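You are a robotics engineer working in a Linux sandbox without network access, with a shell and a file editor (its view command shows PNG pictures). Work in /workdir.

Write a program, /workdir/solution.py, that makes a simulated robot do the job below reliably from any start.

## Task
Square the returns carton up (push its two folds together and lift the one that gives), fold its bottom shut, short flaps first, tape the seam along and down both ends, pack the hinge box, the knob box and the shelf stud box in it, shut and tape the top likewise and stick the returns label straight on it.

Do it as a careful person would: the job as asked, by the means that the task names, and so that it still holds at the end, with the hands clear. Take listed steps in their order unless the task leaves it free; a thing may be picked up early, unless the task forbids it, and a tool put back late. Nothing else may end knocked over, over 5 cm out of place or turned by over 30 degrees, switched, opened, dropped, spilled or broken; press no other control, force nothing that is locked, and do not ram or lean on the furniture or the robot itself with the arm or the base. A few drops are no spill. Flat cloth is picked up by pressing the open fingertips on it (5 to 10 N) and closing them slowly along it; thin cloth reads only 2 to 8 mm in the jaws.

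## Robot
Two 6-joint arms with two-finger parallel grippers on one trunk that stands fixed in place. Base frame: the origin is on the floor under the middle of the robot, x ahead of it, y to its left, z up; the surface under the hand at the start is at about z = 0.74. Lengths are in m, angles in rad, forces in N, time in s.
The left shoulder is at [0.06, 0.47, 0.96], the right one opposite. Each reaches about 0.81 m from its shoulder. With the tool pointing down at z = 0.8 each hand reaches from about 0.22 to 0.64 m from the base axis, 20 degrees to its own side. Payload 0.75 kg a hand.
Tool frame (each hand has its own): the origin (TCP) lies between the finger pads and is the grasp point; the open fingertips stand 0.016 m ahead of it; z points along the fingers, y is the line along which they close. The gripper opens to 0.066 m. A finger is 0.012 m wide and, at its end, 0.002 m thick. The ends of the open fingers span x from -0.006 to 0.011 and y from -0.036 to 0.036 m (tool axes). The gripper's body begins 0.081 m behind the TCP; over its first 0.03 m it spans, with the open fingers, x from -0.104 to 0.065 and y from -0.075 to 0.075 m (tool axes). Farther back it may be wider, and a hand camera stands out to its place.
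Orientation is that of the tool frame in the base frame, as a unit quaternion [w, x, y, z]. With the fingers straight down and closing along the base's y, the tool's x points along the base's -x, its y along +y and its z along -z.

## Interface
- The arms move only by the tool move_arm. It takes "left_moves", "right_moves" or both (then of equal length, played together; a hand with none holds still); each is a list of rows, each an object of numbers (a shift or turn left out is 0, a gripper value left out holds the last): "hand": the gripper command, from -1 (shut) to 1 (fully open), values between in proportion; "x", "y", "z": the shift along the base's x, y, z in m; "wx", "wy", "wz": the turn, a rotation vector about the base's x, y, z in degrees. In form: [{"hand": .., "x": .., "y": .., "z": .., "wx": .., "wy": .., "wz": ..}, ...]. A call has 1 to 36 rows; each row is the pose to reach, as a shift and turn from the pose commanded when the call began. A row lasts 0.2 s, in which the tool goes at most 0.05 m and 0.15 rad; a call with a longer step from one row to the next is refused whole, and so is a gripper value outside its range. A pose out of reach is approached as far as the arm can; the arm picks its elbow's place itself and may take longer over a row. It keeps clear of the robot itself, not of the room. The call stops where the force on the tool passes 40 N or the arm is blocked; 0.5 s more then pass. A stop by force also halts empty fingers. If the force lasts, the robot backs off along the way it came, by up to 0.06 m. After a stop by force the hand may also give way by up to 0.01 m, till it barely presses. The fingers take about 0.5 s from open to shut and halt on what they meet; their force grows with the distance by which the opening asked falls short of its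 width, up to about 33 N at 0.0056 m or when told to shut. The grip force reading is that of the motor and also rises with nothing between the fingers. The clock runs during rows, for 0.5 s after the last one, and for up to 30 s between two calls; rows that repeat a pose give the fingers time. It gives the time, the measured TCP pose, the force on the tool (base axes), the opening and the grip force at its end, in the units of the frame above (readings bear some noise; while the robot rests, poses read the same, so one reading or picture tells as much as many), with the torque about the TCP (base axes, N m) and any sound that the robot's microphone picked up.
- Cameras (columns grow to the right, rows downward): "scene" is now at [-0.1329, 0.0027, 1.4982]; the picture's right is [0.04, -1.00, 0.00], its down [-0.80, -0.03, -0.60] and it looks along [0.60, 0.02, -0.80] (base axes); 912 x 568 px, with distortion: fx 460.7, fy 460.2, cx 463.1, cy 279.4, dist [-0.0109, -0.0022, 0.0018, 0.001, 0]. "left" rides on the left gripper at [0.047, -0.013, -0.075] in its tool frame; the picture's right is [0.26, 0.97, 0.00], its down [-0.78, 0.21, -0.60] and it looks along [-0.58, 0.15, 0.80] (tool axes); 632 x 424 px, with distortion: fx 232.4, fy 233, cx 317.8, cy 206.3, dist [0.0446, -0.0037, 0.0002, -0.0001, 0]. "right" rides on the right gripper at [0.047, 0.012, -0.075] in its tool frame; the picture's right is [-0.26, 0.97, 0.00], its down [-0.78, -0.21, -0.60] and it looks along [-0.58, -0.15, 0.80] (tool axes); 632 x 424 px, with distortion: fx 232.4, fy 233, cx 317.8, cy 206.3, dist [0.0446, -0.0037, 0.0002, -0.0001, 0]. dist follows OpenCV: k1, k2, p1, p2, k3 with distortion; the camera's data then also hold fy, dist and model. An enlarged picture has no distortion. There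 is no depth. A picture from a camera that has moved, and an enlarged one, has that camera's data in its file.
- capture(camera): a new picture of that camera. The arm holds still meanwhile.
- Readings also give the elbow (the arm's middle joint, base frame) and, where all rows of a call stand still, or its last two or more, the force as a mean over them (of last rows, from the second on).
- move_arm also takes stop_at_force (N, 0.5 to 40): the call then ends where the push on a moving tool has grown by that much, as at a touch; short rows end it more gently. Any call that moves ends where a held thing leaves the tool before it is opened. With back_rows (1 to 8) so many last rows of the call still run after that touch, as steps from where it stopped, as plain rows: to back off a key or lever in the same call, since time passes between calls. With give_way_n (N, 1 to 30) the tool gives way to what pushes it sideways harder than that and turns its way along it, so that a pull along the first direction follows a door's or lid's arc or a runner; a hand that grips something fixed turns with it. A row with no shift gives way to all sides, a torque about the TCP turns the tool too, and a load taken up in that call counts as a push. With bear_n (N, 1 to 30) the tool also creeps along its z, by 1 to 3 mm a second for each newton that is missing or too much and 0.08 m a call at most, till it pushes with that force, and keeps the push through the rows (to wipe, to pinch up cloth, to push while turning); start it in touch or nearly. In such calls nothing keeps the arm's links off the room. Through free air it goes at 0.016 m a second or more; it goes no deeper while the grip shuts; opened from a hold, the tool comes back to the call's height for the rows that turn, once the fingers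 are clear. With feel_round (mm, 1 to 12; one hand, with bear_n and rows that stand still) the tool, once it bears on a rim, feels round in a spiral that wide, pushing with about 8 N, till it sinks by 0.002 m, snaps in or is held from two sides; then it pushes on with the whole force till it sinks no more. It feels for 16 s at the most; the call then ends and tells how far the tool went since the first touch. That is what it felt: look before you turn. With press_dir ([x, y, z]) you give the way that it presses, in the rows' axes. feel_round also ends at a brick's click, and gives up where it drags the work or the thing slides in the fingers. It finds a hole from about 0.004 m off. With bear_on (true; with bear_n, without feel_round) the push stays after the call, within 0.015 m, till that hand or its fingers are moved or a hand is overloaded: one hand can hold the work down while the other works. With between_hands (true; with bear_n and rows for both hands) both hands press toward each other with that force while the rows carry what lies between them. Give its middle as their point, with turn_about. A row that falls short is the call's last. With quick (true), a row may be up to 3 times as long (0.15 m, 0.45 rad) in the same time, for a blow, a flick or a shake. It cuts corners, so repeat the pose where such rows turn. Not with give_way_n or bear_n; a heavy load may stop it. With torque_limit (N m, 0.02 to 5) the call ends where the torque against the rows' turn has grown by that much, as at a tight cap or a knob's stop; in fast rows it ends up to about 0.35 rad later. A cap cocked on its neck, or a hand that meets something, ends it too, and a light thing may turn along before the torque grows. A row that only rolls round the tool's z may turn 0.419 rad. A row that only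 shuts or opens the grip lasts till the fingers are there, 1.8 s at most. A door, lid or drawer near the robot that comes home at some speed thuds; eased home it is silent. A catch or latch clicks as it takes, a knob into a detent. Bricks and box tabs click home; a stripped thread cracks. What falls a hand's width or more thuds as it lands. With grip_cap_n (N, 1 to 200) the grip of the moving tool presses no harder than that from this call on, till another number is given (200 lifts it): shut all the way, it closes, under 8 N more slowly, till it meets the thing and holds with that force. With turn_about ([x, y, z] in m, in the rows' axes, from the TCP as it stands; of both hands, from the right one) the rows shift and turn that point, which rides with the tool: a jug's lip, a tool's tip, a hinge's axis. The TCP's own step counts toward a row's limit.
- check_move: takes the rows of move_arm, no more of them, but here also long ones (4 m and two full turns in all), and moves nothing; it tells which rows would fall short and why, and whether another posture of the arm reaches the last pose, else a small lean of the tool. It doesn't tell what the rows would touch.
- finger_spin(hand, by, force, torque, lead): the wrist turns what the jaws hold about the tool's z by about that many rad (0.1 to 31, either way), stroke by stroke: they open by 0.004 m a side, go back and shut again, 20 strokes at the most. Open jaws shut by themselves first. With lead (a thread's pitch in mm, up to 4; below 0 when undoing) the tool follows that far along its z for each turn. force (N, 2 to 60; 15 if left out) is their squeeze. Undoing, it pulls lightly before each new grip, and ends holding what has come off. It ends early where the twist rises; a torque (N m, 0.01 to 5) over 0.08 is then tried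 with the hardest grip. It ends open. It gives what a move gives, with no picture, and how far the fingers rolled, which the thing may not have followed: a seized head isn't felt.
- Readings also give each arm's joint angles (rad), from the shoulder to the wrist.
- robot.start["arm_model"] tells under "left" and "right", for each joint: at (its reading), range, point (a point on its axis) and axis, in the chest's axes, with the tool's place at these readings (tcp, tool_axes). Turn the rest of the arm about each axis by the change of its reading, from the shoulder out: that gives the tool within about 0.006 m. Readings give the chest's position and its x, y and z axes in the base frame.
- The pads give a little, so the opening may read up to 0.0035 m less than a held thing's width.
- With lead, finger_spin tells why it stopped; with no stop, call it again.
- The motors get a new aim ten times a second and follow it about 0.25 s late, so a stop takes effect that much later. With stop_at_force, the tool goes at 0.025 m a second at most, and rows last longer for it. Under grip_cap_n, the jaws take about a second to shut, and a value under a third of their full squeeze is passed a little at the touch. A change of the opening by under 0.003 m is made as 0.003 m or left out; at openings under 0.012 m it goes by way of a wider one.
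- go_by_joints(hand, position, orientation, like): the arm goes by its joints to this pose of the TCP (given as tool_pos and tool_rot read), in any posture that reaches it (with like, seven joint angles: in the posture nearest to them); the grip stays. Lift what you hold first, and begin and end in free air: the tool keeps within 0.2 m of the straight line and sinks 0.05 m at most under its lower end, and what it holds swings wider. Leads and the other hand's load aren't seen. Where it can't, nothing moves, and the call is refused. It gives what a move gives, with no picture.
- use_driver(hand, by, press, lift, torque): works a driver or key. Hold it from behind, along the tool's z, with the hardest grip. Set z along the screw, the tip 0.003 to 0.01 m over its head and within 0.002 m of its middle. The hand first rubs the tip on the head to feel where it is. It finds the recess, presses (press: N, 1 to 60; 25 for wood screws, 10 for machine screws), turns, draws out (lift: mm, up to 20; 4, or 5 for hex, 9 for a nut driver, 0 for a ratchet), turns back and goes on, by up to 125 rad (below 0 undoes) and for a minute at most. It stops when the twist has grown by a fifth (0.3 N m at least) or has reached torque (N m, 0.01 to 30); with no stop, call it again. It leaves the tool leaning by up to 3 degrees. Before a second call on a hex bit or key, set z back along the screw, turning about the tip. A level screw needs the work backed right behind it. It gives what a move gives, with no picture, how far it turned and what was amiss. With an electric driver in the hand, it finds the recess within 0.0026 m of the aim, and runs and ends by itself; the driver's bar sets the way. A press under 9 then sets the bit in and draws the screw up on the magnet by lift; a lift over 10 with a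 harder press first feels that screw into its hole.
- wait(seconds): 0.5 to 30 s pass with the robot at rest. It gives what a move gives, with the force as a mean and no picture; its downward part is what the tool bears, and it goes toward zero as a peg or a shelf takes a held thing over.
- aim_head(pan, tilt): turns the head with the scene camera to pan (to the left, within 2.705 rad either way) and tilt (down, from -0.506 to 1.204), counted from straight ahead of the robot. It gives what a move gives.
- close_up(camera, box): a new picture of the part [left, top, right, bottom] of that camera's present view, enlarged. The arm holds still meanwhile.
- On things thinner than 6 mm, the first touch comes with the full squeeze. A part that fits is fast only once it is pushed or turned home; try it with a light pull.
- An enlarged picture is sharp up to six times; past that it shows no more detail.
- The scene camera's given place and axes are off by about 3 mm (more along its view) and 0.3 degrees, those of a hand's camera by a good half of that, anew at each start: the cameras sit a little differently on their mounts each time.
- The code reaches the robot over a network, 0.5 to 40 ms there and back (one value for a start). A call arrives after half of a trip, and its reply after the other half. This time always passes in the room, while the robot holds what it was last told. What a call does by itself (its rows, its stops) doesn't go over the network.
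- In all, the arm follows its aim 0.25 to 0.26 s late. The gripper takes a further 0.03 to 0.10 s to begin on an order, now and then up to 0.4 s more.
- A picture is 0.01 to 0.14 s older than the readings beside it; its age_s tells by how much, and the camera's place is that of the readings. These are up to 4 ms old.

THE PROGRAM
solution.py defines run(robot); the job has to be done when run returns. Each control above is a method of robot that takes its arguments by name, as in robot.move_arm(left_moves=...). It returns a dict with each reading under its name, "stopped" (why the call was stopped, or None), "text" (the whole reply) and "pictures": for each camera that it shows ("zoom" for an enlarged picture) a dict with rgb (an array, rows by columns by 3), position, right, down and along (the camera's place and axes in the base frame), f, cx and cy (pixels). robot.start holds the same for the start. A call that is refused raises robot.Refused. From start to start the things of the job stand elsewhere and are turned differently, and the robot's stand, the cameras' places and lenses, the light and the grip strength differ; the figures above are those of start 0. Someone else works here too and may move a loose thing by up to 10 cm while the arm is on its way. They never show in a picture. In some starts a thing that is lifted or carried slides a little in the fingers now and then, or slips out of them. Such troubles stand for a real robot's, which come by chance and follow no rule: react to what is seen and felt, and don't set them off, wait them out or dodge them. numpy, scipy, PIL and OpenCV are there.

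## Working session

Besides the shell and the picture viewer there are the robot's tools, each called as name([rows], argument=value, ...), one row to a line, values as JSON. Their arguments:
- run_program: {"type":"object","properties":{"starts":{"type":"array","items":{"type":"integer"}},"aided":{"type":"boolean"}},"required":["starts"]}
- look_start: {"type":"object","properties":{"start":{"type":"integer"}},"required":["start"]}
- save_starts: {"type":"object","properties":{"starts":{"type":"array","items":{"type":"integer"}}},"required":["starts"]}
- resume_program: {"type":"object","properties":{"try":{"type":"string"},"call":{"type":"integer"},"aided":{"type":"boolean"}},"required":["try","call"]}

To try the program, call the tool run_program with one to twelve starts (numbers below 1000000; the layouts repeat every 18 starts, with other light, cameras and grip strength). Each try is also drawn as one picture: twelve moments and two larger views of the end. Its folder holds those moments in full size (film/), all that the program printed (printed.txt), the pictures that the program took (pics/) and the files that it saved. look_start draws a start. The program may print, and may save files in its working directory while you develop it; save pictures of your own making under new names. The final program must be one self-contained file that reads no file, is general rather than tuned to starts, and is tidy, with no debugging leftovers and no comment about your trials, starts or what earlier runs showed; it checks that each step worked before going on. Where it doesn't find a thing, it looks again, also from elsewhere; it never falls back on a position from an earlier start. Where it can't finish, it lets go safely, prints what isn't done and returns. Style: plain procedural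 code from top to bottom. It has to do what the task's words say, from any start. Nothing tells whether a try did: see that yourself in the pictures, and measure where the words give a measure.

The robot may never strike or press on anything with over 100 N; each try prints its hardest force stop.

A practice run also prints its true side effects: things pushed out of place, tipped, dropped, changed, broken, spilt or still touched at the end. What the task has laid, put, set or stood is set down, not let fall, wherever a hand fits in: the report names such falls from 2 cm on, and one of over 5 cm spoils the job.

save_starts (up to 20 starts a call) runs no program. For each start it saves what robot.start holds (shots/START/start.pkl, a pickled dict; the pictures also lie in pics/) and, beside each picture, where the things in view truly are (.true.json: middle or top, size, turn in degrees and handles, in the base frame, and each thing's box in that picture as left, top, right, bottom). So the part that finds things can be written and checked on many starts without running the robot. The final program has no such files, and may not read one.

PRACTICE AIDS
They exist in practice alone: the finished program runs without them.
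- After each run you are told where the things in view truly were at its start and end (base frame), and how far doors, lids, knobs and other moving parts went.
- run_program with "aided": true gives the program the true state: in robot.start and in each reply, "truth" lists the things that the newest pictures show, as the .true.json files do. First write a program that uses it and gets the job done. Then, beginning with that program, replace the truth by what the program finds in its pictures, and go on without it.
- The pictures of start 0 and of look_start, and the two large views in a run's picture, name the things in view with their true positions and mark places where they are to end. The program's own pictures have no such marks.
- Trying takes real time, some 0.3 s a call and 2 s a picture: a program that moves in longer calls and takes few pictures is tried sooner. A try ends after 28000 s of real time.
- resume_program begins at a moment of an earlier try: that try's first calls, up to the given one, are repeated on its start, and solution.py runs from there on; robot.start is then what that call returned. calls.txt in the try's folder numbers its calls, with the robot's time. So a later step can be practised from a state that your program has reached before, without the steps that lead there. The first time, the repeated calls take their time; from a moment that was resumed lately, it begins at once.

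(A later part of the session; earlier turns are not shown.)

```bash
cd /workdir && cat src/e_find.py src/f_boxes.py
```

```text
# ---------------------------------------------------------- keeping track

def face(pan, tilt=0.9):
    if S.get('gaze') != (pan, tilt):
        call('aim_head', pan=pan, tilt=tilt)
        S['gaze'] = pan, tilt
    return look()


def search(what, finder):
    """Looks for a thing from the head; if need be with the empty hands out of the way and from other angles."""
    found = finder(face(-0.1))
    if found:
        return found
    stand_clear([hand for hand in HANDS if not S['busy'][hand]])
    for gaze in ((-0.1, 0.95), (-0.5, 0.9), (0.3, 0.9), (-0.1, 0.7)):
        found = finder(face(*gaze))
        if found:
            face(-0.1)
            return found
    raise RuntimeError('I cannot find ' + what)


def see(what, finder, place):
    """Finds a thing in an enlarged view of where it was, else by a search."""
    if what in S:
        found = finder(look_close(place(S[what]), 0.3))
        if found and np.linalg.norm(place(found) - place(S[what])) < 0.06:
            S[what] = found
            return found
    found = search('the ' + what, finder)
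    S[what] = finder(look_close(place(found), 0.3)) or found
    return S[what]


def box_block(name, centre, yaw):
    return block(centre, yaw, *BOXES[name][1:3], TABLE + BOXES[name][3])


def see_box(name):
    """Finds a box from the head or, where something hides it, with the left hand's camera."""
    try:
        see(name, lambda picture: find_box(picture, name), lambda found: found[0])
    except RuntimeError:
        S[name] = peer_for_box(name)
    S['blocks'][name] = [box_block(name, *S[name])]
    return S[name]


def peer_for_box(name):
    last = [S[name][0]] if name in S else []
    for spot in last + [vec(x, y, 0) for y in (0.3, 0.1, -0.1) for x in (0.3, 0.5)]:
        way = unit((spot - shoulder('left')) * FLAT)
        pose = raised('left', tip_at(at_height(spot, 0.96) - way * 0.06, leaning(way, 10), 1), 0.01)
        if ease('left', [pose], obstacles())[0] > 0:
            travel(left=pose, exact=False)
            found = find_box(look('left'), name)
            if found:
                return found
    raise RuntimeError('I cannot find the ' + name)


def see_label():
    centre, yaw = see('label', find_label, lambda found: found[0])
    S['blocks']['feeder'] = [block(centre + heading(yaw) * 0.026, yaw, 0.12, 0.118, LABEL_HEIGHT),
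                             block(centre, yaw, LABEL_LONG, LABEL_WIDE, LABEL_HEIGHT)]
    return centre, yaw


def see_gun():
    found = see('tape gun', find_gun, lambda found: lying_gun(*found)[0])
    middle, R = lying_gun(*found)
    S['blocks']['gun'] = [block(middle + R @ spot, found[2], length, width, TABLE + 0.058) for spot, length, width in (
        (ROLL, 0.1, 0.1), (vec(-0.09, -0.0175, 0), 0.13, 0.024), (vec(0.11, -0.035, 0), 0.09, 0.06))]
    return found


def note_carton(O, yaw, shape):
    """Notes where the carton is; shape holds the corners of its panels for a carton over the origin along x."""
    size = np.ptp(shape, axis=(0, 1))
    S['carton'], S['carton shape'] = (O, yaw), shape
    S['blocks']['carton'] = [block(O, yaw, size[0], size[1], shape[..., 2].max() + 0.004)]


def see_carton(parts, z, rest=(), steps=(), stiffness=0.0):
    """Finds the carton by a model of it; gives the model's values after x, y and yaw."""
    O, yaw = S['carton']

    def finder(picture):
        values, match = find_carton(picture, parts, (O[0], O[1], yaw, *rest), (0.01, 0.01, 4, *steps), stiffness)
        return match > 0.82 and list(values)

    x, y, yaw, *rest = finder(look_close(at_height(O, z + 0.03), 0.46)) or search('the carton', finder)
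    note_carton(vec(x, y, z), yaw, parts(0, 0, 0, *rest))
    return rest


def follow_carton():
    """Notes where the carton is now, unless the hands hide it. Gives how far it has shifted and turned."""
    (O, yaw), shape = S['carton'], S['carton shape']
    (x, y, now), match = find_carton(look_close(O + Z * 0.03, 0.46), lambda x, y, yaw: shape @ turn(Z, yaw).T + (x, y, 0),
                                     (O[0], O[1], yaw), (0.01, 0.01, 4))
    if match > 0.82:
        note_carton(vec(x, y, O[2]), now, shape)
    return np.linalg.norm(S['carton'][0] - O), abs(S['carton'][1] - yaw)


def approach(left=None, right=None):
    """Brings the hands up to the carton as it was last seen, and makes sure that it has not been moved meanwhile."""
    travel(left, right)
    shift, turned = follow_carton()
    require(shift < 0.016 and turned < 8, 'the carton has been moved')


def see_flat():
    see_carton(lambda x, y, yaw: lying_panels(x, y, yaw, 2), TABLE)
    return S['carton']


def see_tube(skew):
    """Finds the carton on its feet with all flaps open; gives the angle between its walls and its short flaps' bends."""
    skew, *flaps = see_carton(lambda *values: standing_panels(BOTTOM_UP, *values), BOTTOM_UP, (skew, 0, 0, 0, 0),
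                              (8, 10, 10, 10, 10), vec(0, 0, 0, 0, 1, 1, 1, 1) * 0.001)
    return skew, flaps[2:]


def see_standing():
    """Finds the squared carton, whose upper flaps stand about as noted (long ones, short ones)."""
    z, (long, short) = S['carton'][0][2], S['flaps']
    if min(long, short) >= 90:
        see_carton(lambda x, y, yaw: standing_panels(z, x, y, yaw, 90, 90, 90, 90, 90), z)
    else:
        see_carton(lambda x, y, yaw, *flaps: standing_panels(z, x, y, yaw, 90, *flaps), z, (long, long, short, short),
                   (10, 10, 10, 10), vec(0, 0, 0, 1, 1, 1, 1) * 0.001)
    return S['carton']


def survey():
    stand_clear()
    S['near edge'], S['left edge'], S['blocks']['leaflet'], S['drawings'] = search('the table', find_table)
    see_label()
    see_gun()
    for name in BOXES:
        see_box(name)
    card = search('the carton', lambda picture: patches(morph(picture['card'], cv2.MORPH_OPEN, 3), 1))[0]
    S['carton'] = on_level(S['scene view'], middle_of(card), TABLE), -90
    see_flat()
    see_flat()


def adopt(offsets):
    S['eye offsets'] = offsets[:6]
    for hand, (azimuth, upper, elbow, *wrist) in zip(HANDS, offsets[6:].reshape(2, 6)):
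        S['joint offsets'][hand] = vec(azimuth, upper, upper + elbow, *wrist)


def calibrate():
    """Shows the fingertips to the head in many poses, and finds from that how its camera and the joints are off."""
    adopt(np.zeros(18))
    sightings = []
    for stance in ((0.38, 0.4, -70, 10, 0), (0.36, 0.34, 30, 10, 0), (0.36, 0.36, -120, 35, 0), (0.46, 0.3, -130, 20, -60),
                   (0.46, 0.16, -100, 35, 0), (0.42, 0.1, -120, 40, -45), (0.42, 0.1, -90, 60, 0), (0.36, 0.1, -90, 65, 80),
                   (0.4, 0.1, -60, 45, 45), (0.36, 0.1, -90, 15, 0)):
        poses = {hand: showing(hand, *stance) for hand in HANDS if ease(hand, [showing(hand, *stance)], obstacles())[0] > 0.01}
        if poses:
            travel(**poses, exact=False)
        for hand in poses:
            picture = look_close(as_read(hand)[0], 0.2)
            for side in (1, -1):
                pixel = find_fingertip(picture, as_read(hand), side)
                if pixel is not None:
                    camera = {key: picture[key] for key in ('position', 'right', 'down', 'along', 'f', 'cx', 'cy')}
                    sightings.append((hand, as_read(hand), side, camera, pixel))
    require(min(sum(seen[0] == hand for seen in sightings) for hand in HANDS) > 4, 'I cannot see my fingertips')
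    usual = np.r_[0.003, 0.003, 0.007, np.radians([0.3, 0.3, 0.3] + [0.4, 0.4, 0.4, 2, 2, 3] * 2)]

    def misfit(shares):
        adopt(shares * usual)
        misses = []
        for hand, pose, side, camera, pixel in sightings:
            p, R, _ = offset(hand, pose)
            miss = (project(true_view(camera, 'scene'), p + R @ (FINGERTIP * (1, side, 1))) - pixel) / camera['f'] / 0.002
            misses.append(miss / np.sqrt(1 + np.linalg.norm(miss) / 2))
        return np.concatenate(misses + [shares])

    adopt(least_squares(misfit, np.zeros(18), max_nfev=15).x * usual)


def get_bearings():
    persist(survey)
    persist(calibrate)
    persist(survey)
    plan_work()


# --------------------------------------------------------------- the boxes


def astride(centre, yaw, grasp, above, grip):
    """Fingers astride a box in a grasp: by how much they are turned from its length, their lean, and how far they hold back."""
    turned, lean, back = grasp
    return on_box(centre - heading(yaw + 180 * round(turned / 180)) * back, heading(yaw + turned), lean, above, grip)


def box_grasp(hand, centre, yaw, blocks, grasps=NEAT_GRASPS):
    """The margin of the best grasp on a box, and that grasp."""
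    room, best = easiest(hand, [[astride(centre, yaw, grasp, above, 1) for above in (0, 0.06)] for grasp in grasps], blocks, 0.012)
    return room, grasps[best]


def rough_grasps(name):
    """A narrow box may be taken askew; it turns straight between the fingers."""
    askew = min(1100 * (0.063 - BOXES[name][2]), 25)
    return [(end + askew * k, lean, 0.02 * abs(k) or back) for k in (0, 0.6, -0.6, 1, -1) for back in (0, 0.025)[:2 - bool(k)]
            for lean in (16, 28, 40, 50) for end in (0, 180)]


def take_box(hand, name, grasp):
    """Picks a box up, aiming by the hand's own camera."""
    centre, yaw = S[name]
    _, length, width, height = BOXES[name]
    travel(**{hand: astride(centre, yaw, grasp, 0.06, 1)})
    for above in (0.04, None):
        found = find_box(look(hand), name)
        require(found and np.linalg.norm(found[0] - centre) < 0.03, 'the %s is not under the hand' % name)
        centre, yaw = found[0], yaw + wrap(found[1] - yaw, 180)
        if above:
            move(**{hand: astride(centre, yaw, grasp, above, 1)})
            settle([hand])
    move(**{hand: astride(centre, yaw, grasp, 0.033, 1)}, speed=0.06)
    require(lower(hand, astride(centre, yaw, grasp, 0, 1)), 'a finger has landed on or beside the ' + name)
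    grip([hand], -1, 15)
    require(0.022 < opening(hand) < 0.06, 'the fingers have missed the ' + name)
    p, R, _ = measured(hand)
    S['load'][hand] = (cuboid(centre, turn(Z, yaw + grasp[0]), vec(length, width, height)) - p) @ R
    S['busy'][hand], S['taken at'] = name, aim(hand)
    del S['blocks'][name]
    require(move(**{hand: raised(hand, aim(hand), 0.05)}, speed=0.12), 'the %s has slipped' % name)


def set_down(hand, pose):
    """Lowers the held box from just above the pose until it stands, and opens the fingers a little."""
    name = S['busy'][hand]
    move(**{hand: shifted(pose, Z * 0.016)}, speed=0.1)
    settle([hand])
    for _ in range(12):
        if measured(hand)[0][2] < pose[0][2] - 0.005 or force(hand)[2] > 8:
            break
        nudge([hand], -Z * 0.004, speed=0.05)
    require(opening(hand) > 0.022, 'the %s has slipped' % name)
    require(measured(hand)[0][2] < pose[0][2] + 0.014, 'the %s has landed on something' % name)
    grip([hand], jaws(opening(hand) + 0.012))
    S['busy'][hand], S['load'][hand] = None, ()


def put_box_back(hand):
    travel(**{hand: shifted(S['taken at'], Z * 0.05)}, exact=False)
    set_down(hand, S['taken at'])


def leeway(name, spots, yaw):
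    """How well a box could stay at each spot: clear of the work, in the left hand's reach for packing, and in sight."""
    blocks = obstacles(name, 'carton') + [block(*S['packing place'], 0.24, 0.3, 0.9)]
    reach = np.max([ease('left', [astride(0 * Z, yaw, grasp, above, 1) for above in (0, 0.06)], blocks, spots)
                    for grasp in NEAT_GRASPS], axis=0)
    apart = clearance(S['work room'], [box_block(name, 0 * Z, yaw)], -spots)
    hidden = clearance(np.outer((0.02, 0.06, 0.11), (-0.75, -0.38, 1)) + Z * 0.77, blocks, spots) < 0.01
    return np.minimum(reach - 0.006, apart - 0.015) - 0.006 * hidden


def parking_place(hand, name, grasp):
    """The best place at which this hand can put a box down: its leeway, the middle and the box's heading."""
    spots = np.array([(x, y, 0) for x in np.arange(S['near edge'] + 0.05, 0.6, 0.02)
                      for y in np.arange(-0.16, S['left edge'] - 0.05, 0.02)])
    blocks, best = obstacles(name), (-1, None)
    for yaw in range(-150, 181, 30):
        room = np.minimum(ease(hand, [astride(0 * Z, yaw, (0, *grasp[1:]), above, 1) for above in (0, 0.06)], blocks, spots),
                          clearance(np.array(footprint(yaw, 0.06, 0.05)), blocks, spots))
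        free = spots[room > 0.006]
        if len(free):
            later = leeway(name, free, yaw)
            scores = (np.minimum(later, 0.02) + 0.5 * np.minimum(room[room > 0.006], 0.02)
                      - 0.01 * np.linalg.norm(free - S[name][0] * FLAT, axis=1) + 0.01 * free[:, 1])
            k = scores.argmax()
            best = max(best, (scores[k], (later[k], free[k], yaw)), key=lambda found: found[0])
    return best[1]


def drag_box(name):
    """Slides a box that is hard to grasp to where that is easy, with a fingertip on its top. False if it cannot."""
    centre, yaw = S[name]
    top, blocks = at_height(centre, TABLE + BOXES[name][3]), obstacles(name)
    body = footprint(yaw, BOXES[name][1] / 2, BOXES[name][2] / 2) + centre * FLAT
    for by in (heading(a) * far for far in (0.04, 0.07, 0.11) for a in range(180, 540, 30)):
        if (clearance(body, blocks, np.outer((0.4, 0.7, 1), by)).min() > 0.003 and centre[0] + by[0] > S['near edge'] + 0.04
                and max(box_grasp(hand, centre + by, yaw, blocks, rough_grasps(name)[:16])[0] for hand in HANDS) > 0.0115):
            for hand in HANDS:
                ways = [[dragging(hand, top + shift, lean, swerve) for shift in (Z * 0.03, 0 * Z, by)]
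                        for lean in (15, 28, 40) for swerve in (0, 35, -35, 70, -70)]
                room, best = easiest(hand, ways, blocks)
                if room > 0.008:
                    travel(**{hand: ways[best][0]})
                    require(press([hand], 0.007), 'the fingertip has missed the ' + name)
                    nudge([hand], by + unit(by) * 0.008, speed=0.04)
                    nudge([hand], Z * 0.05)
                    stand_clear([hand])
                    return True


def shift_box(name):
    """Moves a box one step toward a place where it may stay. False if there is no better place for it."""
    centre, yaw = see_box(name)
    options = [(*box_grasp(hand, centre, yaw, obstacles(name), rough_grasps(name)), hand) for hand in HANDS]
    room, grasp, hand = max(options, key=lambda option: min(option[0], 0.01))
    if room > 0.01 or not drag_box(name):
        require(room > -0.002, 'no hand can get at the ' + name)
        place = parking_place(hand, name, grasp)
        if not place or place[0] < leeway(name, (centre * FLAT)[None], yaw)[0] + 0.006:
            return False
        take_box(hand, name, grasp)
        pose = astride(*place[1:], (0, *grasp[1:]), 0, None)
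        travel(**{hand: shifted(pose, Z * 0.05)}, exact=False)
        set_down(hand, pose)
        S[name] = at_height(place[1], centre[2]), place[2]
        S['blocks'][name] = [box_block(name, *S[name])]
        move(**{hand: raised(hand, aim(hand), 0.06)})
        stand_clear([hand])
    see_box(name)
    return True


def clear_boxes():
    """Moves the boxes that are in the way or hard to reach, those first that are easiest to take."""
    settled = []
    for _ in range(10):
        names = [name for name in BOXES if name not in settled and leeway(name, (S[name][0] * FLAT)[None], S[name][1])[0] < 0]
        if names:
            name = max(names, key=lambda name: box_grasp('left', *S[name], obstacles(name), rough_grasps(name)[:8])[0])
            settled = [] if persist(shift_box, name) else settled + [name]
```

```bash
cd /workdir && cat src/g_bottom.py
```

```text
# ------------------------------------------------- squaring and the bottom

def drag_flat(goal, goal_yaw):
    """Slides the flat carton with a fingertip of each hand; if one cannot reach it, with the other's on its middle."""
    F, yaw = S['carton']

    def best_way(hand, spots):
        options = [[dragging(hand, F + (goal - F) * k * FLAT + turn(Z, yaw + (goal_yaw - yaw) * k) @ (*spot, 0.008), lean, swerve)
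                    for k in np.linspace(0, 1, 9)] for lean in (20, 35, 50) for swerve in (0, 35, -35) for spot in spots]
        room, best = easiest(hand, options, obstacles('carton'))
        return room, hand, options[best]

    plans = [best_way(hand, [(-along * SIDE[hand], across) for across in (0, -0.085, 0.085) for along in (0.11, 0.15, 0.07)])
             for hand in HANDS]
    if min(plans)[0] < 0.003:
        plans = [max(best_way(hand, [(0, 0)]) for hand in HANDS)]
    ways = {hand: way for _, hand, way in plans}
    approach(**{hand: shifted(way[0], Z * 0.025) for hand, way in ways.items()})
    require(press(list(ways), 0.011), 'the fingertips have not met the flat carton')
    ends = {hand: measured(hand)[0] + way[-1][0] - way[0][0] for hand, way in ways.items()}
    for i in range(1, 9):
        move(**{hand: shifted(way[i], aim(hand)[0] - way[i - 1][0] + relief(hand, 16)) for hand, way in ways.items()}, speed=0.06)
    for _ in range(3):
        move(**{hand: aim(hand, np.clip(ends[hand] - measured(hand)[0], -0.015, 0.015) * FLAT + relief(hand, 16))
                for hand in ways}, speed=0.06)
    move(**{hand: aim(hand, Z * 0.05 - lag(hand) * FLAT) for hand in ways})
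    S['carton'] = at_height(goal, TABLE), goal_yaw if len(ways) == 2 else yaw


def place_flat():
    F, yaw = see_flat()
    goal, goal_yaw, best = choose(to_square, (-90, -80, -100), F, obstacles('carton'))
    for _ in range(5):
        if suits(to_square, F, yaw, best) and abs(yaw + 90) < 18:
            return
        drag_flat(goal, goal_yaw)
        F, yaw = see_flat()


def fold_span():
    """How far the fingertips of the two hands are apart."""
    tips = [p + R @ TIP for p, R, _ in map(measured, HANDS)]
    return np.linalg.norm(tips[0] - tips[1])


def close_in(u):
    """From a touch on the table, the fingertips skim it until the folds hold them back; pressed down they would jam."""
    floor = {hand: measured(hand)[0][2] for hand in HANDS}
    nudge(HANDS, Z * 0.005)
    for _ in range(24):
        steps = {}
        for hand, most in zip(HANDS, (0.008, 0.013)):
            inward, height = u * SIDE[hand], measured(hand)[0][2] - floor[hand]
            free = lag(hand) @ inward < most and force(hand) @ inward > -14
            if free or height < 0.0005 or force(hand)[2] > 12:
                steps[hand] = aim(hand, inward * 0.004 * free + Z * max(0.0018 - height, 0.0003 * (force(hand)[2] - 8)))
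        if not steps:
            return
        move(**steps, speed=0.03)


def push_folds():
    """Pushes the two folds together and lifts the right one, until the carton opens into a tube."""
    place_flat()
    F, yaw = S['carton']
    u = heading(yaw)
    approach(*[shifted(pose, Z * 0.028) for pose in at_folds(F, yaw, 0.016)])
    require(press(HANDS, 0.005), 'the fingertips have not met the table')
    close_in(u)
    move(right=aim('right', Z * 0.085 - u * 0.016), speed=0.06)
    span = fold_span()
    for _ in range(24):
        if fold_span() < span - 0.01 or not move(aim('left', relief('left', 12)), aim('right', Z * 0.001 - u * 0.004), speed=0.012):
            break
    require(fold_span() < span - 0.006, 'the folds do not give')
    move(aim('left', (0.008 - lag('left') @ u) * u), aim('right', (-0.012 - lag('right') @ u) * u), speed=0.05)
    (left, R, _), (right, _, _) = measured('left'), measured('right')
    F = at_height(left + R @ TIP + u * 0.185, TABLE)
    F += heading(yaw + 90) * ((right - left) @ heading(yaw + 90))
    retrim('left', aim('left')[0] - at_folds(F, yaw, 0)[0][0])
    S['trim']['right'] = -u * 0.008, S['trim']['right'][1]
    require(move_both([at_folds(F, yaw, 0, skew) for skew in (42, 55, 70, 80, 88)], speed=0.05), 'the walls do not rise')
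    call('wait', seconds=20)
    move(aim('left', Z * 0.05 - u * 0.04), [at_folds(F, yaw, 0.005, skew)[1] for skew in (70, 55)]
         + [at_folds(F, yaw, 0.04, 45)[1]], speed=0.08)
    S['carton'] = F, yaw
    require(see_lying(0) > 28, 'the carton has stayed flat')


def lying_tube(x, y, yaw, skew):
    """The carton on its front wall, whose walls have risen from where it lay flat around (x, y)."""
    return lying_panels(*(vec(x, y, 0) + heading(yaw) * 0.075 * (cos(skew) - 1))[:2], yaw, skew)


def see_lying(stiffness):
    """Finds the lying tube; gives the angle at which its walls stand."""
    return see_carton(lying_tube, TABLE, (45,), (10,), vec(0, 0, 0, stiffness))[0]


def stand_up():
    """Lifts the lying tube by its upper bottom flap and stands it on its top flaps."""
    stand_clear(['left'])
    skew = see_lying(0.03)
    F, yaw = S['carton']
    O = choose(to_stand, [-90], F, obstacles('carton'))[0] + BOTTOM
    hinge = upper_hinge(F, yaw, skew) + (heading(yaw + 90) - Z) * 0.003 * (1 + S['misses']['flap'])
    pinch = on_flap(hinge, yaw, 45, 0.8)
    over_edge = hinge - heading(yaw + 90) * 0.058 + Z * 0.004, pinch[1], 0.8
    approach(right=shifted(over_edge, -0.048 * pinch[1][:, 2] - heading(yaw + 90) * 0.01))
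    move(right=over_edge, speed=0.08)
    move(right=[on_flap(hinge, yaw, 20, -1)[:1] + (pinch[1], -1)] + [gripping(pinch, -1)] * 4, speed=0.04, grip_cap_n=20)
    way = standing_up(O, skew)
    half = (pinch[0] + way[0][0]) / 2 + Z * 0.01, part_turn(pinch[1], way[0][1], 0.5), -1
    require(move(right=[half] + way, speed=0.08), 'the tube has slipped or caught')
    grip(['right'], 0.3)
    move(right=raised('right', aim('right'), 0.05))
    S['blocks']['carton'].append(block(O, -90, 0.33, 0.13, BOTTOM_UP + 0.13))
    stand_clear(['right'])
    picture, steps = look_close(O, 0.46), (0.01, 0.01, 4, 8)
    if (find_carton(picture, lying_tube, (F[0], F[1], yaw, skew), steps)[1]
            > find_carton(picture, lambda *values: standing_panels(BOTTOM_UP, *values, 0, 0, 0, 0), (O[0], O[1], -90, skew), steps)[1]):
        S['misses']['flap'] += 1
        raise RuntimeError('the tube is still lying')
    S['carton'], S['skew'] = (O, -90), skew


def make_square():
    """Pinches both short flaps and bends the walls past square, by more than they spring back.

    The tube is left a shade over square: from there it cannot sag back under the push on its flaps.
    """
    spring, rest = 60, 93
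    skew, bends = see_tube(S['skew'])
    goal, _, best = choose(to_fold_short, [-90], S['carton'][0], obstacles('carton'))
    for _ in range(6):
        O, yaw = S['carton']
        if abs(skew - rest - 0.5) < 3 and suits(to_fold_short, O, yaw, best):
            return
        pair = short_flap_pinch(O, yaw, skew, 12, 0.5, bends)
        approach(*[shifted(pose, Z * 0.048) for pose in pair])
        move_both([pair], speed=0.08)
        landed = min(lag(hand)[2] for hand in HANDS) < -0.02
        if not landed:
            grip(HANDS, -1)
        held = not landed and min(opening(hand) for hand in HANDS) > 0.001
        if held:
            bend = lambda *angles: move_both([short_flap_pinch(goal + BOTTOM + Z * 0.005, -90, angle, 3, -1)
                                              for angle in angles], speed=0.1)
            if skew < rest - 2.5:
                require(bend((skew + 90) / 2, 90, 90 + spring / 2, 90 + spring), 'the walls do not give')
                call('wait', seconds=15)
                bend(90 + spring / 2)
                spring = min(spring + 6, 70)
            bend(rest)
            nudge(HANDS, -Z * 0.007)
            S['carton'], skew = (goal + BOTTOM, -90), rest
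        grip(HANDS, 0.3)
        move(*[raised(hand, aim(hand), 0.05) for hand in HANDS])
        stand_clear()
        skew, bends = see_tube(skew)
    require(abs(skew - 90) < 7, 'the carton does not stay square')


def lay_short_flaps():
    """Lays the short bottom flaps down with open fingers, which keep the loose tube square meanwhile."""
    see_tube(93)
    O, yaw = S['carton']
    folds = first_folds(O, yaw)
    approach(*[shifted(pose, Z * 0.04) for pose in folds[0]])
    require(move_both(folds, speed=0.07), 'the short flaps do not give')
    call('wait', seconds=5)
    move_both([folding(O, heading(yaw), 0.11, *stage) for stage in ((100, 0.04, 38), (70, 0.045, 38), (35, 0.06, 38),
                                                                    (-10, 0.08, 38))], speed=0.1)
    S['flaps'] = 0, 70


def sink_short_flaps():
    """Bends the short bottom flaps far in and holds them, so that they spring back no higher than level."""
    folds = deep_folds(*see_standing())
    approach(*[shifted(pose, Z * 0.03) for pose in folds[0]])
    require(move_both(folds, speed=0.06), 'the short flaps do not give')
    call('wait', seconds=20)
    move_both([folds[3], folds[1], [shifted(pose, Z * 0.04) for pose in folds[0]]], speed=0.1)
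    S['flaps'] = 0, 90


# ------------------------------------------------------ turning and shutting

def stroke(goal_yaw, over, goal):
    """Takes the carton by two corners, slides it to over and turns it toward goal_yaw; once there, slides it to goal."""
    O, yaw = S['carton']
    shut = min(S['flaps']) >= 90
    room = lambda a: min(ease(hand, [pose], obstacles('carton'))[0] for hand, pose in zip(HANDS, turning(O, yaw, a, 0.015, shut)))
    corner, by = max(((a, np.clip(a + goal_yaw - yaw, min(a, 42), max(a, 138)) - a)
                      for a in yaw + 45 + 90 * np.arange(-8, 9) if 35 < a < 145),
                     key=lambda option: (room(option[0]) > -0.012, abs(option[1]) - 0.01 * abs(option[0] - 90)))
    last = abs(yaw + by - goal_yaw) < 1
    over, goal = (O + goal) / 2 if last and abs(by) < 30 else over, at_height(goal if last else over, O[2])
    stage = lambda place, turned, gap: turning(at_height(place, O[2]), yaw + turned, corner + turned, gap, shut)
    approach(*stage(O, 0, 0.028))
    move_both([stage(O, 0, 0.008)], speed=0.08)
    pinch_between(heading(corner), 0.011 if shut else 0.005)
    gap = (aim('left')[0] - aim('right')[0] - np.subtract(*[pose[0] for pose in stage(O, 0, 0)])) @ heading(corner) / 2
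    require(move_both([stage(over, by * k, gap) for k in np.linspace(0, 1, 2 + int(abs(by) / 12))]
                      + [stage(goal, by, gap)], speed=0.08), 'the carton does not slide')
    miss = np.mean([pose[0] - measured(hand)[0] for hand, pose in zip(HANDS, stage(goal, by, gap))], axis=0)
    move_both([stage(goal + miss, by, gap), stage(goal + miss / 2, by, 0.035)], speed=0.08)
    S['carton'] = goal, yaw + by


def arrange(needs, yaws, extra=0):
    """Slides and turns the standing carton until it suits a step; extra turns it end for end on the way."""
    O, yaw = see_standing()
    blocks = obstacles('carton')
    over = choose(to_turn(O[2], min(S['flaps']) >= 90), [0], O, blocks)[0]
    goal, goal_yaw, best = choose(needs, yaws, O, blocks)
    ends = 180 * np.floor((yaw - goal_yaw + 100) / 180) + extra
    for _ in range(8):
        by = goal_yaw + ends - yaw
        if (abs(by) < 6 and np.linalg.norm(goal - O * FLAT) < 0.009
                or abs(by) < (25 if len(yaws) > 1 else 6) and suits(needs, O, yaw - ends, best)):
            break
        persist(stroke, goal_yaw + ends, over, goal)
        halfway = (yaw + 2 * S['carton'][1]) / 3
        O, yaw = see_standing()
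        yaw = halfway + wrap(yaw - halfway, 180)
        S['carton'] = O, yaw
    require(abs(goal_yaw + ends - yaw) < 30, 'the carton does not turn')
    S['carton'] = O, yaw - ends
    return S['carton']


def spread_flaps():
    """Bends the long flaps outward, so that the hands can reach into the carton from its sides."""
    O, yaw = see_standing()
    spreads = spreading(O, yaw)
    approach(*spreads[0])
    require(move_both(spreads[1:], speed=0.08), 'the long flaps do not spread')
    call('wait', seconds=2)
    move_both([beside(O, yaw, 0.13, 0.07, 35), beside(O, yaw, 0.15, 0.14, 40)], speed=0.12)
    S['flaps'] = -62, S['flaps'][1]


def fold_short():
    """Bends the short flaps far in and holds them, so that they spring back no higher than level."""
    O, yaw = see_standing()
    folds = short_folds(O, yaw)
    approach(*[shifted(pose, Z * 0.045) for pose in folds[0]])
    bear_through(folds, 0.05)
    down = all(measured(hand)[0][2] < pose[0][2] + 0.012 for hand, pose in zip(HANDS, folds[-1]))
    call('wait', seconds=20 if down else 0.5)
    ease_off()
    move_both([folds[-4], folds[-7], [shifted(pose, Z * 0.06) for pose in folds[-10]]], speed=0.1)
    S['flaps'] = S['flaps'][0], 90 if down else 50
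    require(down, 'a short flap has not gone down')


def crease_long(backer, last):
    """One hand bends its long flap down to an angle while the other backs the carton.

    An arm gives far under the level push. What makes up for that is taken back as the flap goes down, lest the
    fingertips shoot over its edge.
    """
    see_standing()
    for angle in np.linspace(0, last, 13):
        most = np.interp(angle, (35, 70), (0.045, 0.012))
        for hand, (dp, dR) in S['trim'].items():
            S['trim'][hand] = dp - dp * FLAT * (1 - most / max(np.hypot(*dp[:2]), most)), dR
        require(bear_through([closing(*S['carton'], angle, backer)], 0.07), 'a long flap does not give')


def draw_back(lift):
    """Brings the hands back beside the carton, the left one lifted off its flap first."""
    ways = [[aim(hand, Z * up), shifted(pose, Z * up / 2), pose]
            for hand, pose, up in zip(HANDS, closing(*S['carton'], -45), (lift, 0))]
    ease_off()
    move(*ways, speed=0.12)


def hold_seam():
    """While the right hand keeps its long flap down, the left lays the other one down and takes both over."""
    O, yaw = see_standing()
    n = heading(yaw + 90)
    move(left=[shifted(holding_seam(O, yaw, 0.075), n * 0.09), holding_seam(O, yaw, 0.075)], speed=0.12)
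    settle(['left'])
    move(left=holding_seam(O, yaw, 0.02), speed=0.05)
    move(left=retrim('left', (aim('left')[0] - measured('left')[0]) * FLAT), speed=0.05)
    move(left=holding_seam(O, yaw, -0.018), speed=0.05)
    move(right=[aim('right', Z * 0.06 - n * 0.02), aim('right', Z * 0.1 - n * 0.11)], speed=0.12)
    S['flaps'] = 90, 90
    O, yaw = see_standing()
    p, R, _ = measured('left')
    tips = p + R @ TIP_EDGE - lid(O)
    if tips @ heading(yaw + 90) > -0.003 or tips[2] > 0.016 or flap_raised():
        S['flaps'] = 38, 90
        raise RuntimeError('a long flap has sprung up')
    S['busy']['left'] = 'seam'


def flap_raised():
    """Whether the carton looks more as if a long flap had sprung up than as if it were shut."""
    (O, yaw), picture = S['carton'], look_close(lid(S['carton'][0]), 0.46)
    shut, *sprung = [find_carton(picture, lambda x, y, yaw: standing_panels(O[2], x, y, yaw, 90, *flaps, 90, 90),
                                 (O[0], O[1], yaw), (0.01, 0.01, 4))[1] for flaps in ((90, 90), (40, 90), (90, 40), (15, 90), (90, 15))]
    return max(sprung) > shut + 0.012


def fold_long():
    """Folds the long flaps down and leaves the left hand on them.

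    Pushed from one side, a steep flap would tip the carton over; pushed both at once all the way, one would
    give and the carton slide off that way. So they are started together and then bent one at a time.
    """
    folds = long_folds(*see_standing())
    approach(*folds[0])
    if S['flaps'][0] < 12:
        S['flaps'] = 0, 80
        require(bear_through(folds[1:], 0.055), 'the long flaps jam on the short ones')
        S['flaps'] = 12, 90
        draw_back(0)
    crease_long('right', 84)
    S['flaps'] = 25, 90
    draw_back(0.08)
    crease_long('left', 96)
    S['flaps'] = 60, 90
    hold_seam()
```

```bash
cd /workdir && cat src/h_tape.py src/i_tape.py src/j_pack.py src/k_label.py src/z_run.py
```

```text
# ---------------------------------------------------------------- the tape

def gun_way(gun):
    """The margin of the way of rolling this gun upright that suits the right arm best, and that way."""
    ways = [rolling_up(gun, swerve) for swerve in (-30, -45, -15, -60, 0)]
    room, best = easiest('right', ways, obstacles('gun'))
    return room, ways[best]


def carry_gun(poses, **options):
    require(move(right=poses, **options) and opening('right') > 0.01, 'the tape gun has slipped or caught')


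def grip_gun(gun, pose):
    """Grips the handle of the lying gun in a pose, once the hand's camera has shown that the gun is still there."""
    travel(right=gripping(shifted(pose, Z * 0.07), 0.6))
    found = find_gun(look('right'))
    require(not found or same_lie(found, gun, 0.02, 9), 'the tape gun has been moved')
    move(right=shifted(gripping(pose, 0.6), Z * 0.032), speed=0.1)
    settle(['right'])
    require(lower('right', pose, 0.018), 'a finger has landed on the tape gun')
    grip(['right'], -1)
    require(0.011 < opening('right') < 0.024, 'the fingers have missed the handle of the tape gun')
    del S['blocks']['gun']


def same_lie(a, b, shift, turned):
    """Whether the gun lies on the same side in both places, and no more than this shifted and turned."""
    return a[3] == b[3] and np.hypot(a[0] - b[0], a[1] - b[1]) < shift and abs(wrap(a[2] - b[2])) < turned


def hang_gun(goal):
    """Lifts the gun by the end of its handle, so that it swings down, and lays it at goal, on either side."""
    gun = see_gun()
    ways = [hanging(gun, (goal[0], goal[1], goal[2] + askew, goal[3]), side, lean)
            for askew in (0, 16, -16) for lean in (0, 20, -20) for side in (1, -1)]
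    room, best = easiest('right', ways, obstacles('gun'))
    require(room > -0.005, 'the tape gun lies out of reach')
    way = ways[best]
    grip_gun(gun, way[0])
    S['busy']['right'] = 'hanging gun'
    carry_gun(way[1:3], speed=0.1)
    S['load']['right'] = (drum(-Z * 0.17, 0.07, 0.26) @ way[2][1])
    travel(right=way[3])
    for pose in way[4:]:
        carry_gun(pose, speed=0.07)
        require(lag('right')[2] > -0.02, 'the tape gun does not lie down')
    grip(['right'], 0.6)
    S['busy']['right'], S['load']['right'] = None, ()
    nudge(['right'], Z * 0.08)
    stand_clear(['right'])
    return see_gun()


def ready_gun():
    """Finds the gun and, if it has fallen badly, brings it back. Where somebody else has moved it, that is its place."""
    before, gun = S['tape gun'], see_gun()
    if 'gun home' not in S or not S['gun astray'] and not same_lie(before, gun, 0.02, 9):
        S['gun home'] = gun
    home = S['gun home']
    for _ in range(3):
        if not same_lie(gun, home, 0.03, 24) and not (same_lie(gun, home, 1, 60) and gun_way(gun)[0] > 0):
            S['gun astray'] = True
            gun = hang_gun(home)
    require(gun[3] == home[3], 'the tape gun does not turn over')
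    return gun


def take_gun():
    S['gun in hand'] = GUN_AS_TAKEN
    gun = ready_gun()
    way = gun_way(gun)[1]
    grip_gun(gun, way[0])
    S['busy']['right'], S['load']['right'], S['gun astray'] = 'tape gun', gun_load(), True
    carry_gun(way[1:], spin=24)


def put_gun_back():
    for again in (False, True, True):
        if again:
            take_gun()
        S['gun in hand'] = GUN_AS_TAKEN
        way = gun_way(S['gun home'])[1]
        travel(right=way[-1])
        carry_gun([shifted(pose, Z * 0.002) for pose in way[-2::-1]], speed=0.08, spin=24)
        grip(['right'], 0.4)
        S['busy']['right'], S['load']['right'] = None, ()
        nudge(['right'], Z * 0.08)
        stand_clear(['right'])
        S['gun astray'] = not same_lie(see_gun(), S['gun home'], 0.03, 20)
        if not S['gun astray']:
            return
    raise RuntimeError('the tape gun is not back in its place')


def roller_point():
    p, R, _ = measured('right')
    return p + R @ roller_in_hand()


def twist():
    """The torque that the roller's load puts on the grip: above zero on the lid, below zero on the far wall."""
    return S['reading']['right_ft_torque'] @ heading(S['carton'][1] + 90)


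def sight_gun(touching=False):
    """Measures from the head how far aside the gun hangs in the hand; with the roller on the lid, also where it is."""
    p, R, _ = measured('right')
    offset, in_hand = gun_in_hand()
    picture, n = look_close(p + R @ offset, 0.36), heading(S['carton'][1] + 90)
    found = find_hanging_gun(picture, p + R @ offset, R @ in_hand)
    require(found, 'the tape gun is not in the hand')
    seen, hangs = found
    level = lid(S['carton'][0])[2] + 0.012 if touching else roller_point()[2]
    shift = on_level(picture, project(picture, seen), level) - roller_point()
    roller = roller_point() + n * (shift @ n) + Z * shift[2]
    S['gun in hand'] = R.T @ (roller - hangs @ ROLLER - p), R.T @ hangs
    S['load']['right'] = gun_load()


def land_roller():
    """Presses the roller on the far half of the seam, and learns from that where it really is."""
    travel(right=taping(*S['carton'], 0.07, 0.055))
    sight_gun()
    carry_gun(taping(*S['carton'], 0.07, 0.035), speed=0.1)
    settle(['right'])
    for _ in range(18):
        if twist() > ROLLING_TWIST - 0.07:
            return sight_gun(touching=True)
        carry_gun(aim('right', -Z * np.clip(0.02 * (ROLLING_TWIST - twist()), 0.003, 0.006)), speed=0.05)
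    raise RuntimeError('the roller has not met the lid')


def tape_top(first, last):
    """Rolls along the seam out to first and back to last, with an even push, and steers the roller as it goes."""
    O, yaw = S['carton']
    u, n = heading(yaw), heading(yaw + 90)
    land_roller()
    landed = lag('right')
    for along, way in ((first, 1), (last, -1)):
        for _ in range(16):
            miss, given = lid(O) + u * along - roller_point(), lag('right') - landed
            lacking = min(0.015 * (ROLLING_TWIST - twist()), 0.012 + given[2], 0.004)
            if miss @ u * way < 0.004 or miss[2] > (-0.004 if way > 0 else 0.004) or abs(given @ u) > 0.025:
                break
            carry_gun(aim('right', -Z * lacking + n * 0.6 * (miss @ n) + u * np.clip(miss @ u, -0.012, 0.012)), speed=0.05)
    carry_gun(aim('right', Z * 0.075 - (lag('right') - landed) * FLAT), speed=0.1)


def press_wall(unloaded, load, down):
    """Presses the roller on the far wall until the twist has grown by load or the grip gives, and rolls it down.

    The arm gives most across its own length, so the push is aimed that way lest the roller drift aside.
    """
    O, yaw = S['carton']
    u, n, soft = heading(yaw), heading(yaw + 90), heading(bearing(roller_point() - shoulder('right')) + 90)
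    push = -(soft * (soft @ u) + 0.2 * u) / ((soft @ u) ** 2 + 0.2)
    sinking, gripped = False, opening('right')
    for _ in range(40):
        miss, borne = lid(O) - Z * 0.006 - n * 0.002 - roller_point(), unloaded - twist()
        if opening('right') - gripped > (0.0028 if sinking else 0.0015) or miss @ u > -0.07:
            load = min(load, borne)
        sinking = sinking or borne > load - 0.05
        if sinking and miss[2] > down:
            break
        step = push * np.clip(0.02 * (load - borne), -0.002, 0.005) if sinking or borne > 0.17 else -u * 0.005
        carry_gun(aim('right', step + n * 0.4 * (miss @ n) + Z * (-0.005 if sinking else 0.5 * miss[2])), speed=0.05)


def tape_wall():
    """Backs the carton with the left hand and tapes its far wall.

    The gun leans so that its weight adds to the push, which a weak grip alone could not bear. It may swing
    aside in the fingers as it meets the wall, so it is sighted again after a first light push.
    """
    O, yaw = S['carton']
    land_roller()
    carry_gun([taping(O, yaw, *spot) for spot in ((0.07, 0.045), (0.146, 0.04, WALL_TILT))], speed=0.1)
    if S['busy']['left']:
        nudge(['left'], Z * 0.05)
        S['busy']['left'] = None
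    travel(left=backing(O, yaw, 0.02))
    move(backing(O, yaw, -0.002), taping(O, yaw, 0.146, -0.006, WALL_TILT), speed=0.08)
    settle(['right'])
    clear, unloaded = aim('right'), twist()
    press_wall(unloaded, 0.55, -1)
    follow_carton()
    sight_gun()
    n = heading(S['carton'][1] + 90)
    aside = (lid(S['carton'][0]) - roller_point()) @ n
    if abs(aside) > 0.006:
        carry_gun([clear, shifted(clear, n * aside)], speed=0.08)
    press_wall(unloaded, WALL_TWIST, 0.038)
    S['trim']['right'] = Z * GUN_SAG, S['trim']['right'][1]
    carry_gun([taping(O, yaw, *spot) for spot in ((0.15, -0.04, WALL_TILT), (0.15, 0.05, WALL_TILT), (0.08, 0.08, 95))], speed=0.1)
    move(left=[backing(O, yaw, 0.015), shifted(backing(O, yaw, 0.015), Z * 0.06)], speed=0.1)


def tape_gaps():
    """Looks at the seam: the places along its top that lack tape, and whether the near wall has its tape."""
    O, yaw = S['carton']
    return find_tape(look_close(lid(O) - heading(yaw) * 0.025, 0.29), O, yaw)


def tape_half(gaps, wall):
    """Tapes gaps in the far half of the seam, while the left hand holds the carton, and if asked the far wall."""
    if S['busy']['left']:
        nudge(['left'], -Z * max(0.018 + lag('left')[2], 0), speed=0.05)
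    elif gaps:
        hold_carton()
    take_gun()
    follow_carton()
    for beyond in (0.007, 0.013, 0.019):
        if gaps:
            tape_top(max(gaps) + beyond, min(gaps) - beyond / 2)
            O, yaw = S['carton']
            carry_gun(shifted(taping(O, yaw, 0.1, 0.07), -heading(yaw + 90) * 0.08))
            follow_carton()
            gaps[:] = [along for along in tape_gaps()[0] if along > 0]
    require(len(gaps) < 3, 'the tape does not take')
    if wall:
        tape_wall()
    put_gun_back()


def hold_carton():
    approach(left=holding_seam(*see_standing(), 0.025))
    require(press(['left'], 0.018), 'the left hand has missed the carton')
    S['busy']['left'] = 'seam'


def tape_seam():
    """Tapes the far half, turns the carton end for end and goes on so, until both ends have been seen taped."""
    far_wall, far_gaps = False, list(SEAM_SPOTS[5:])
    for _ in range(11):
        if far_gaps or not far_wall:
            persist(tape_half, far_gaps, not far_wall, hands=['right'])
            let_go(['left'])
        stand_clear()
        see_standing()
        gaps, near_wall = tape_gaps()
        if far_wall and near_wall and not gaps:
            return
        arrange(to_tape(S['carton'][0][2]), SEAM_YAWS, 180)
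        far_wall, far_gaps = near_wall, [-along for along in gaps if along < 0]
    raise RuntimeError('the tape has gaps')


# ---------------------------------------------------------------- packing

def turn_over():
    """Lifts the carton between the hands, rolls it upright and sets it down where it is to be packed."""
    if S['carton'][0][2] == BOTTOM_UP:
        goal, goal_yaw, _ = choose(to_pack, SEAM_YAWS, S['carton'][0], obstacles('carton'))
        O, yaw = arrange(to_lift, [goal_yaw])
        goal = goal + TOP
        way = flipping(O, goal, yaw, -0.016)
        approach(*rolling_over(O, yaw, 180, 0.03, -10))
        require(move_both(way[:1], speed=0.04), 'the hands have caught on the carton')
        require(move_both(way[1:-2], speed=0.08, spin=29), 'the carton has caught on something')
        S['carton'], S['flaps'] = (goal, yaw), (0, 0)
        if move_both(way[-2:-1], speed=0.07):
            move_both(way[-1:], speed=0.04)
        move_both([rolling_over(goal + Z * up, yaw, 0, gap, pitch) for up, gap, pitch in ((0.002, 0.03, 10), (0.14, 0.05, 40))],
                  speed=0.08)
    O, yaw = see_standing()
    if len(find_tape(look_close(O + Z * 0.1, 0.26), at_height(O, BOTTOM_UP), yaw)[0]) < 4:
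        S['carton'], S['flaps'] = (at_height(O, BOTTOM_UP), yaw), (90, 90)
        raise RuntimeError('the carton has not turned over')


def pack_box(name, along, above):
    see_box(name)
    for _ in range(3):
        if box_grasp('left', *S[name], obstacles(name))[0] > 0.002 or not shift_box(name):
            break
    take_box('left', name, box_grasp('left', *S[name], obstacles(name))[1])
    O, yaw = see_standing()
    way = entering(O, yaw)
    travel(left=way[0])
    require(move(left=way[1:] + [in_carton(O, yaw, along / 2, 0.085)], speed=0.12), 'the %s has slipped' % name)
    settle(['left'])
    move(left=in_carton(O, yaw, along, 0.045 + above / 2), speed=0.08)
    settle(['left'])
    set_down('left', in_carton(O, yaw, along, above))
    move(left=[in_carton(O, yaw, along, 0.045 + above / 2), in_carton(O, yaw, along / 2, 0.085)] + way[::-1], speed=0.14)


# --------------------------------------------------------------- the label

def label_ways():
    """The ways of pinching the label and peeling it off that suit the left arm, the straightest first."""
    ways = [[at_feeder(S['label'], along + 0.005 * S['misses']['label'], above, pitch, swerve) for along, above in (
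        (-0.025, 0.008), (0.015, -0.001), (0.009, 0.004), (-0.004, 0.028), (-0.034, 0.12))]
        for swerve in (0, -15, 15) for pitch in (25, 35, 45)]
    margins = [ease('left', way, obstacles('feeder', 'carton'))[0] for way in ways]
    return [way for way, room in zip(ways, margins) if room > min(0.008, max(margins) - 0.004)]


def take_label():
    """Pinches the label's free end, peels it off its feeder and brings it over the carton."""
    stand_clear()
    label = see_label()
    O, yaw = arrange(to_label, SEAM_YAWS)
    stand_clear(['right'])
    ways = label_ways()
    way = ways[easiest('left', ways, obstacles('feeder'), 0.012)[1]]
    travel(left=way[0])
    move(left=way[1], speed=0.05)
    settle(['left'])
    grip(['left'], -1)
    S['busy']['left'], S['load']['left'] = 'label', [vec(x, y * z, z) for x in (-0.04, 0.04) for y in (-0.2, 0.2) for z in (0.02, 0.11)]
    move(left=[gripping(pose, -1) for pose in way[2:]], speed=0.04)
    swerve = wrap(bearing(way[0][1][:, 2]) - label[1])
    travel(left=holding_label(label_spot(O, yaw) - heading(yaw) * 0.055 + Z * 0.085, yaw + swerve, 20, -1))
    left_behind = find_label(look_close(label[0], 0.3))
    if left_behind and np.linalg.norm(left_behind[0] - label[0]) < 0.11:
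        S['misses']['label'] += 1
        raise RuntimeError('the fingers have missed the label')


def stick_label():
    """Lays the label on the lid, aligned by sight, sticks its far end down, lets go and presses it on all along."""
    follow_carton()
    O, yaw = S['carton']
    u, n, spot = heading(yaw), heading(yaw + 90), label_spot(O, yaw)
    nudge(['left'], -Z * 0.074, speed=0.05)
    for _ in range(2):
        middle, lies = find_laid_label(look_close(spot, 0.22), spot) or (spot, yaw)
        if abs(lies - yaw) < 3.5 and abs((spot - middle) @ n) < 0.007:
            break
        (p, R, _), aslant = aim('left'), turn(Z, yaw - lies)
        pose = middle + n * ((spot - middle) @ n) + aslant @ (p - middle), aslant @ R, None
        move(left=[aim('left', Z * 0.06), shifted(pose, Z * 0.06), pose], speed=0.05)
    travel(right=dabbing(spot + u * 0.04 + Z * 0.025, yaw))
    require(press(['right'], 0.012), 'the fingertip has missed the label')
    grip(['left'], -0.6)
    p, R, _ = aim('left')
    move(left=[(p + (Z * 0.003 - u * 0.014) * k, turn(n, 5 * k) @ R, None) for k in (1, 2, 3)], speed=0.04)
    S['busy']['left'], S['load']['left'] = None, ()
    nudge(['left'], Z * 0.06, speed=0.06)
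    stand_clear(['left'])
    for along in (0.02, 0, -0.02, -0.04, 0.05):
        move(right=[aim('right', Z * 0.05), dabbing(spot + u * along + Z * 0.012, yaw)], speed=0.1)
        press(['right'], 0.012)
    nudge(['right'], Z * 0.07)
    stand_clear(['right'])
    O, yaw = see_standing()
    found = find_laid_label(look_close(lid(O), 0.26), label_spot(O, yaw))
    require(found, 'the label is not on the carton')
    require(abs(wrap(found[1] - yaw, 180)) < 10, 'the label has gone on crooked')


# ------------------------------------------------------------------ the job

def back_out(hand):
    """Lifts the hand a little; near the carton, so far that it and its load are clear of any flap."""
    points = hand_points([aim(hand)], S['load'][hand])[0]
    near = points[distance(points * FLAT, S['blocks'].get('carton', [])) < 0.03, 2]
    rise = max(S['carton'][0][2] + 0.135 - near.min(), 0.05) if len(near) else 0.05
    move(**{hand: raised(hand, aim(hand), rise)}, speed=0.12)


def let_go(hands=HANDS):
    """Lays down what the hands still hold, opens them and brings them to rest."""
    call('wait', seconds=1.5)
    for hand in hands:
        held = S['busy'][hand]
        if held == 'tape gun' and opening(hand) > 0.01 or held in BOXES and opening(hand) > 0.022:
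            back_out(hand)
            try:
                put_gun_back() if held == 'tape gun' else put_box_back(hand)
                continue
            except RuntimeError:
                if S['busy'][hand] and opening(hand) > 0.01:
                    take_stock([hand], True)
                    press([hand], 0.006, 0.3)
        S['busy'][hand], S['load'][hand] = None, ()
        if held != 'seam':
            grip([hand], max(jaws(opening(hand) + 0.02), 0))
    for hand in hands:
        back_out(hand)
    stand_clear(hands)


def persist(action, *arguments, hands=HANDS):
    """Runs an action that starts from what it sees; after trouble, lets go and runs it anew, three times in all."""
    for _ in range(2):
        try:
            return action(*arguments)
        except RuntimeError as trouble:
            print('Trying again, because', trouble)
            let_go(hands)
    return action(*arguments)


def square_up():
    persist(push_folds)
    persist(stand_up)
    persist(make_square)


def shut_bottom():
    if S['flaps'][1] < 70:
        lay_short_flaps()
    if S['flaps'][1] < 90:
        arrange(to_fold_short, [-90])
        sink_short_flaps()
    arrange(to_shut(BOTTOM_UP), SEAM_YAWS)
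    fold_long()


def pack():
    persist(turn_over)
    persist(spread_flaps)
    for name, along, above in PACKING:
        persist(pack_box, name, along, above)


def shut_top():
    if S['flaps'][1] < 90:
        if S['flaps'][0] > -30:
            spread_flaps()
        fold_short()
    fold_long()


def label():
    persist(take_label)
    stick_label()


def run(robot):
    start_up(robot)
    steps = [('finding the things', get_bearings), ('clearing the table', clear_boxes),
             ('squaring the carton up', square_up), ('folding its bottom shut', lambda: persist(shut_bottom)),
             ('taping its bottom', tape_seam), ('packing the boxes', pack),
             ('folding its top shut', lambda: persist(shut_top)), ('taping its top', tape_seam), ('labelling it', label)]
    try:
        while steps:
            steps[0][1]()
            del steps[0]
        print('The carton is packed, taped and labelled.')
    except RuntimeError as trouble:
        print('Stopped, because %s. Not done: %s.' % (trouble, ', '.join(what for what, _ in steps)))
        try:
            let_go()
        except RuntimeError as trouble:
            print('The hands are not at rest, because', trouble)
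```

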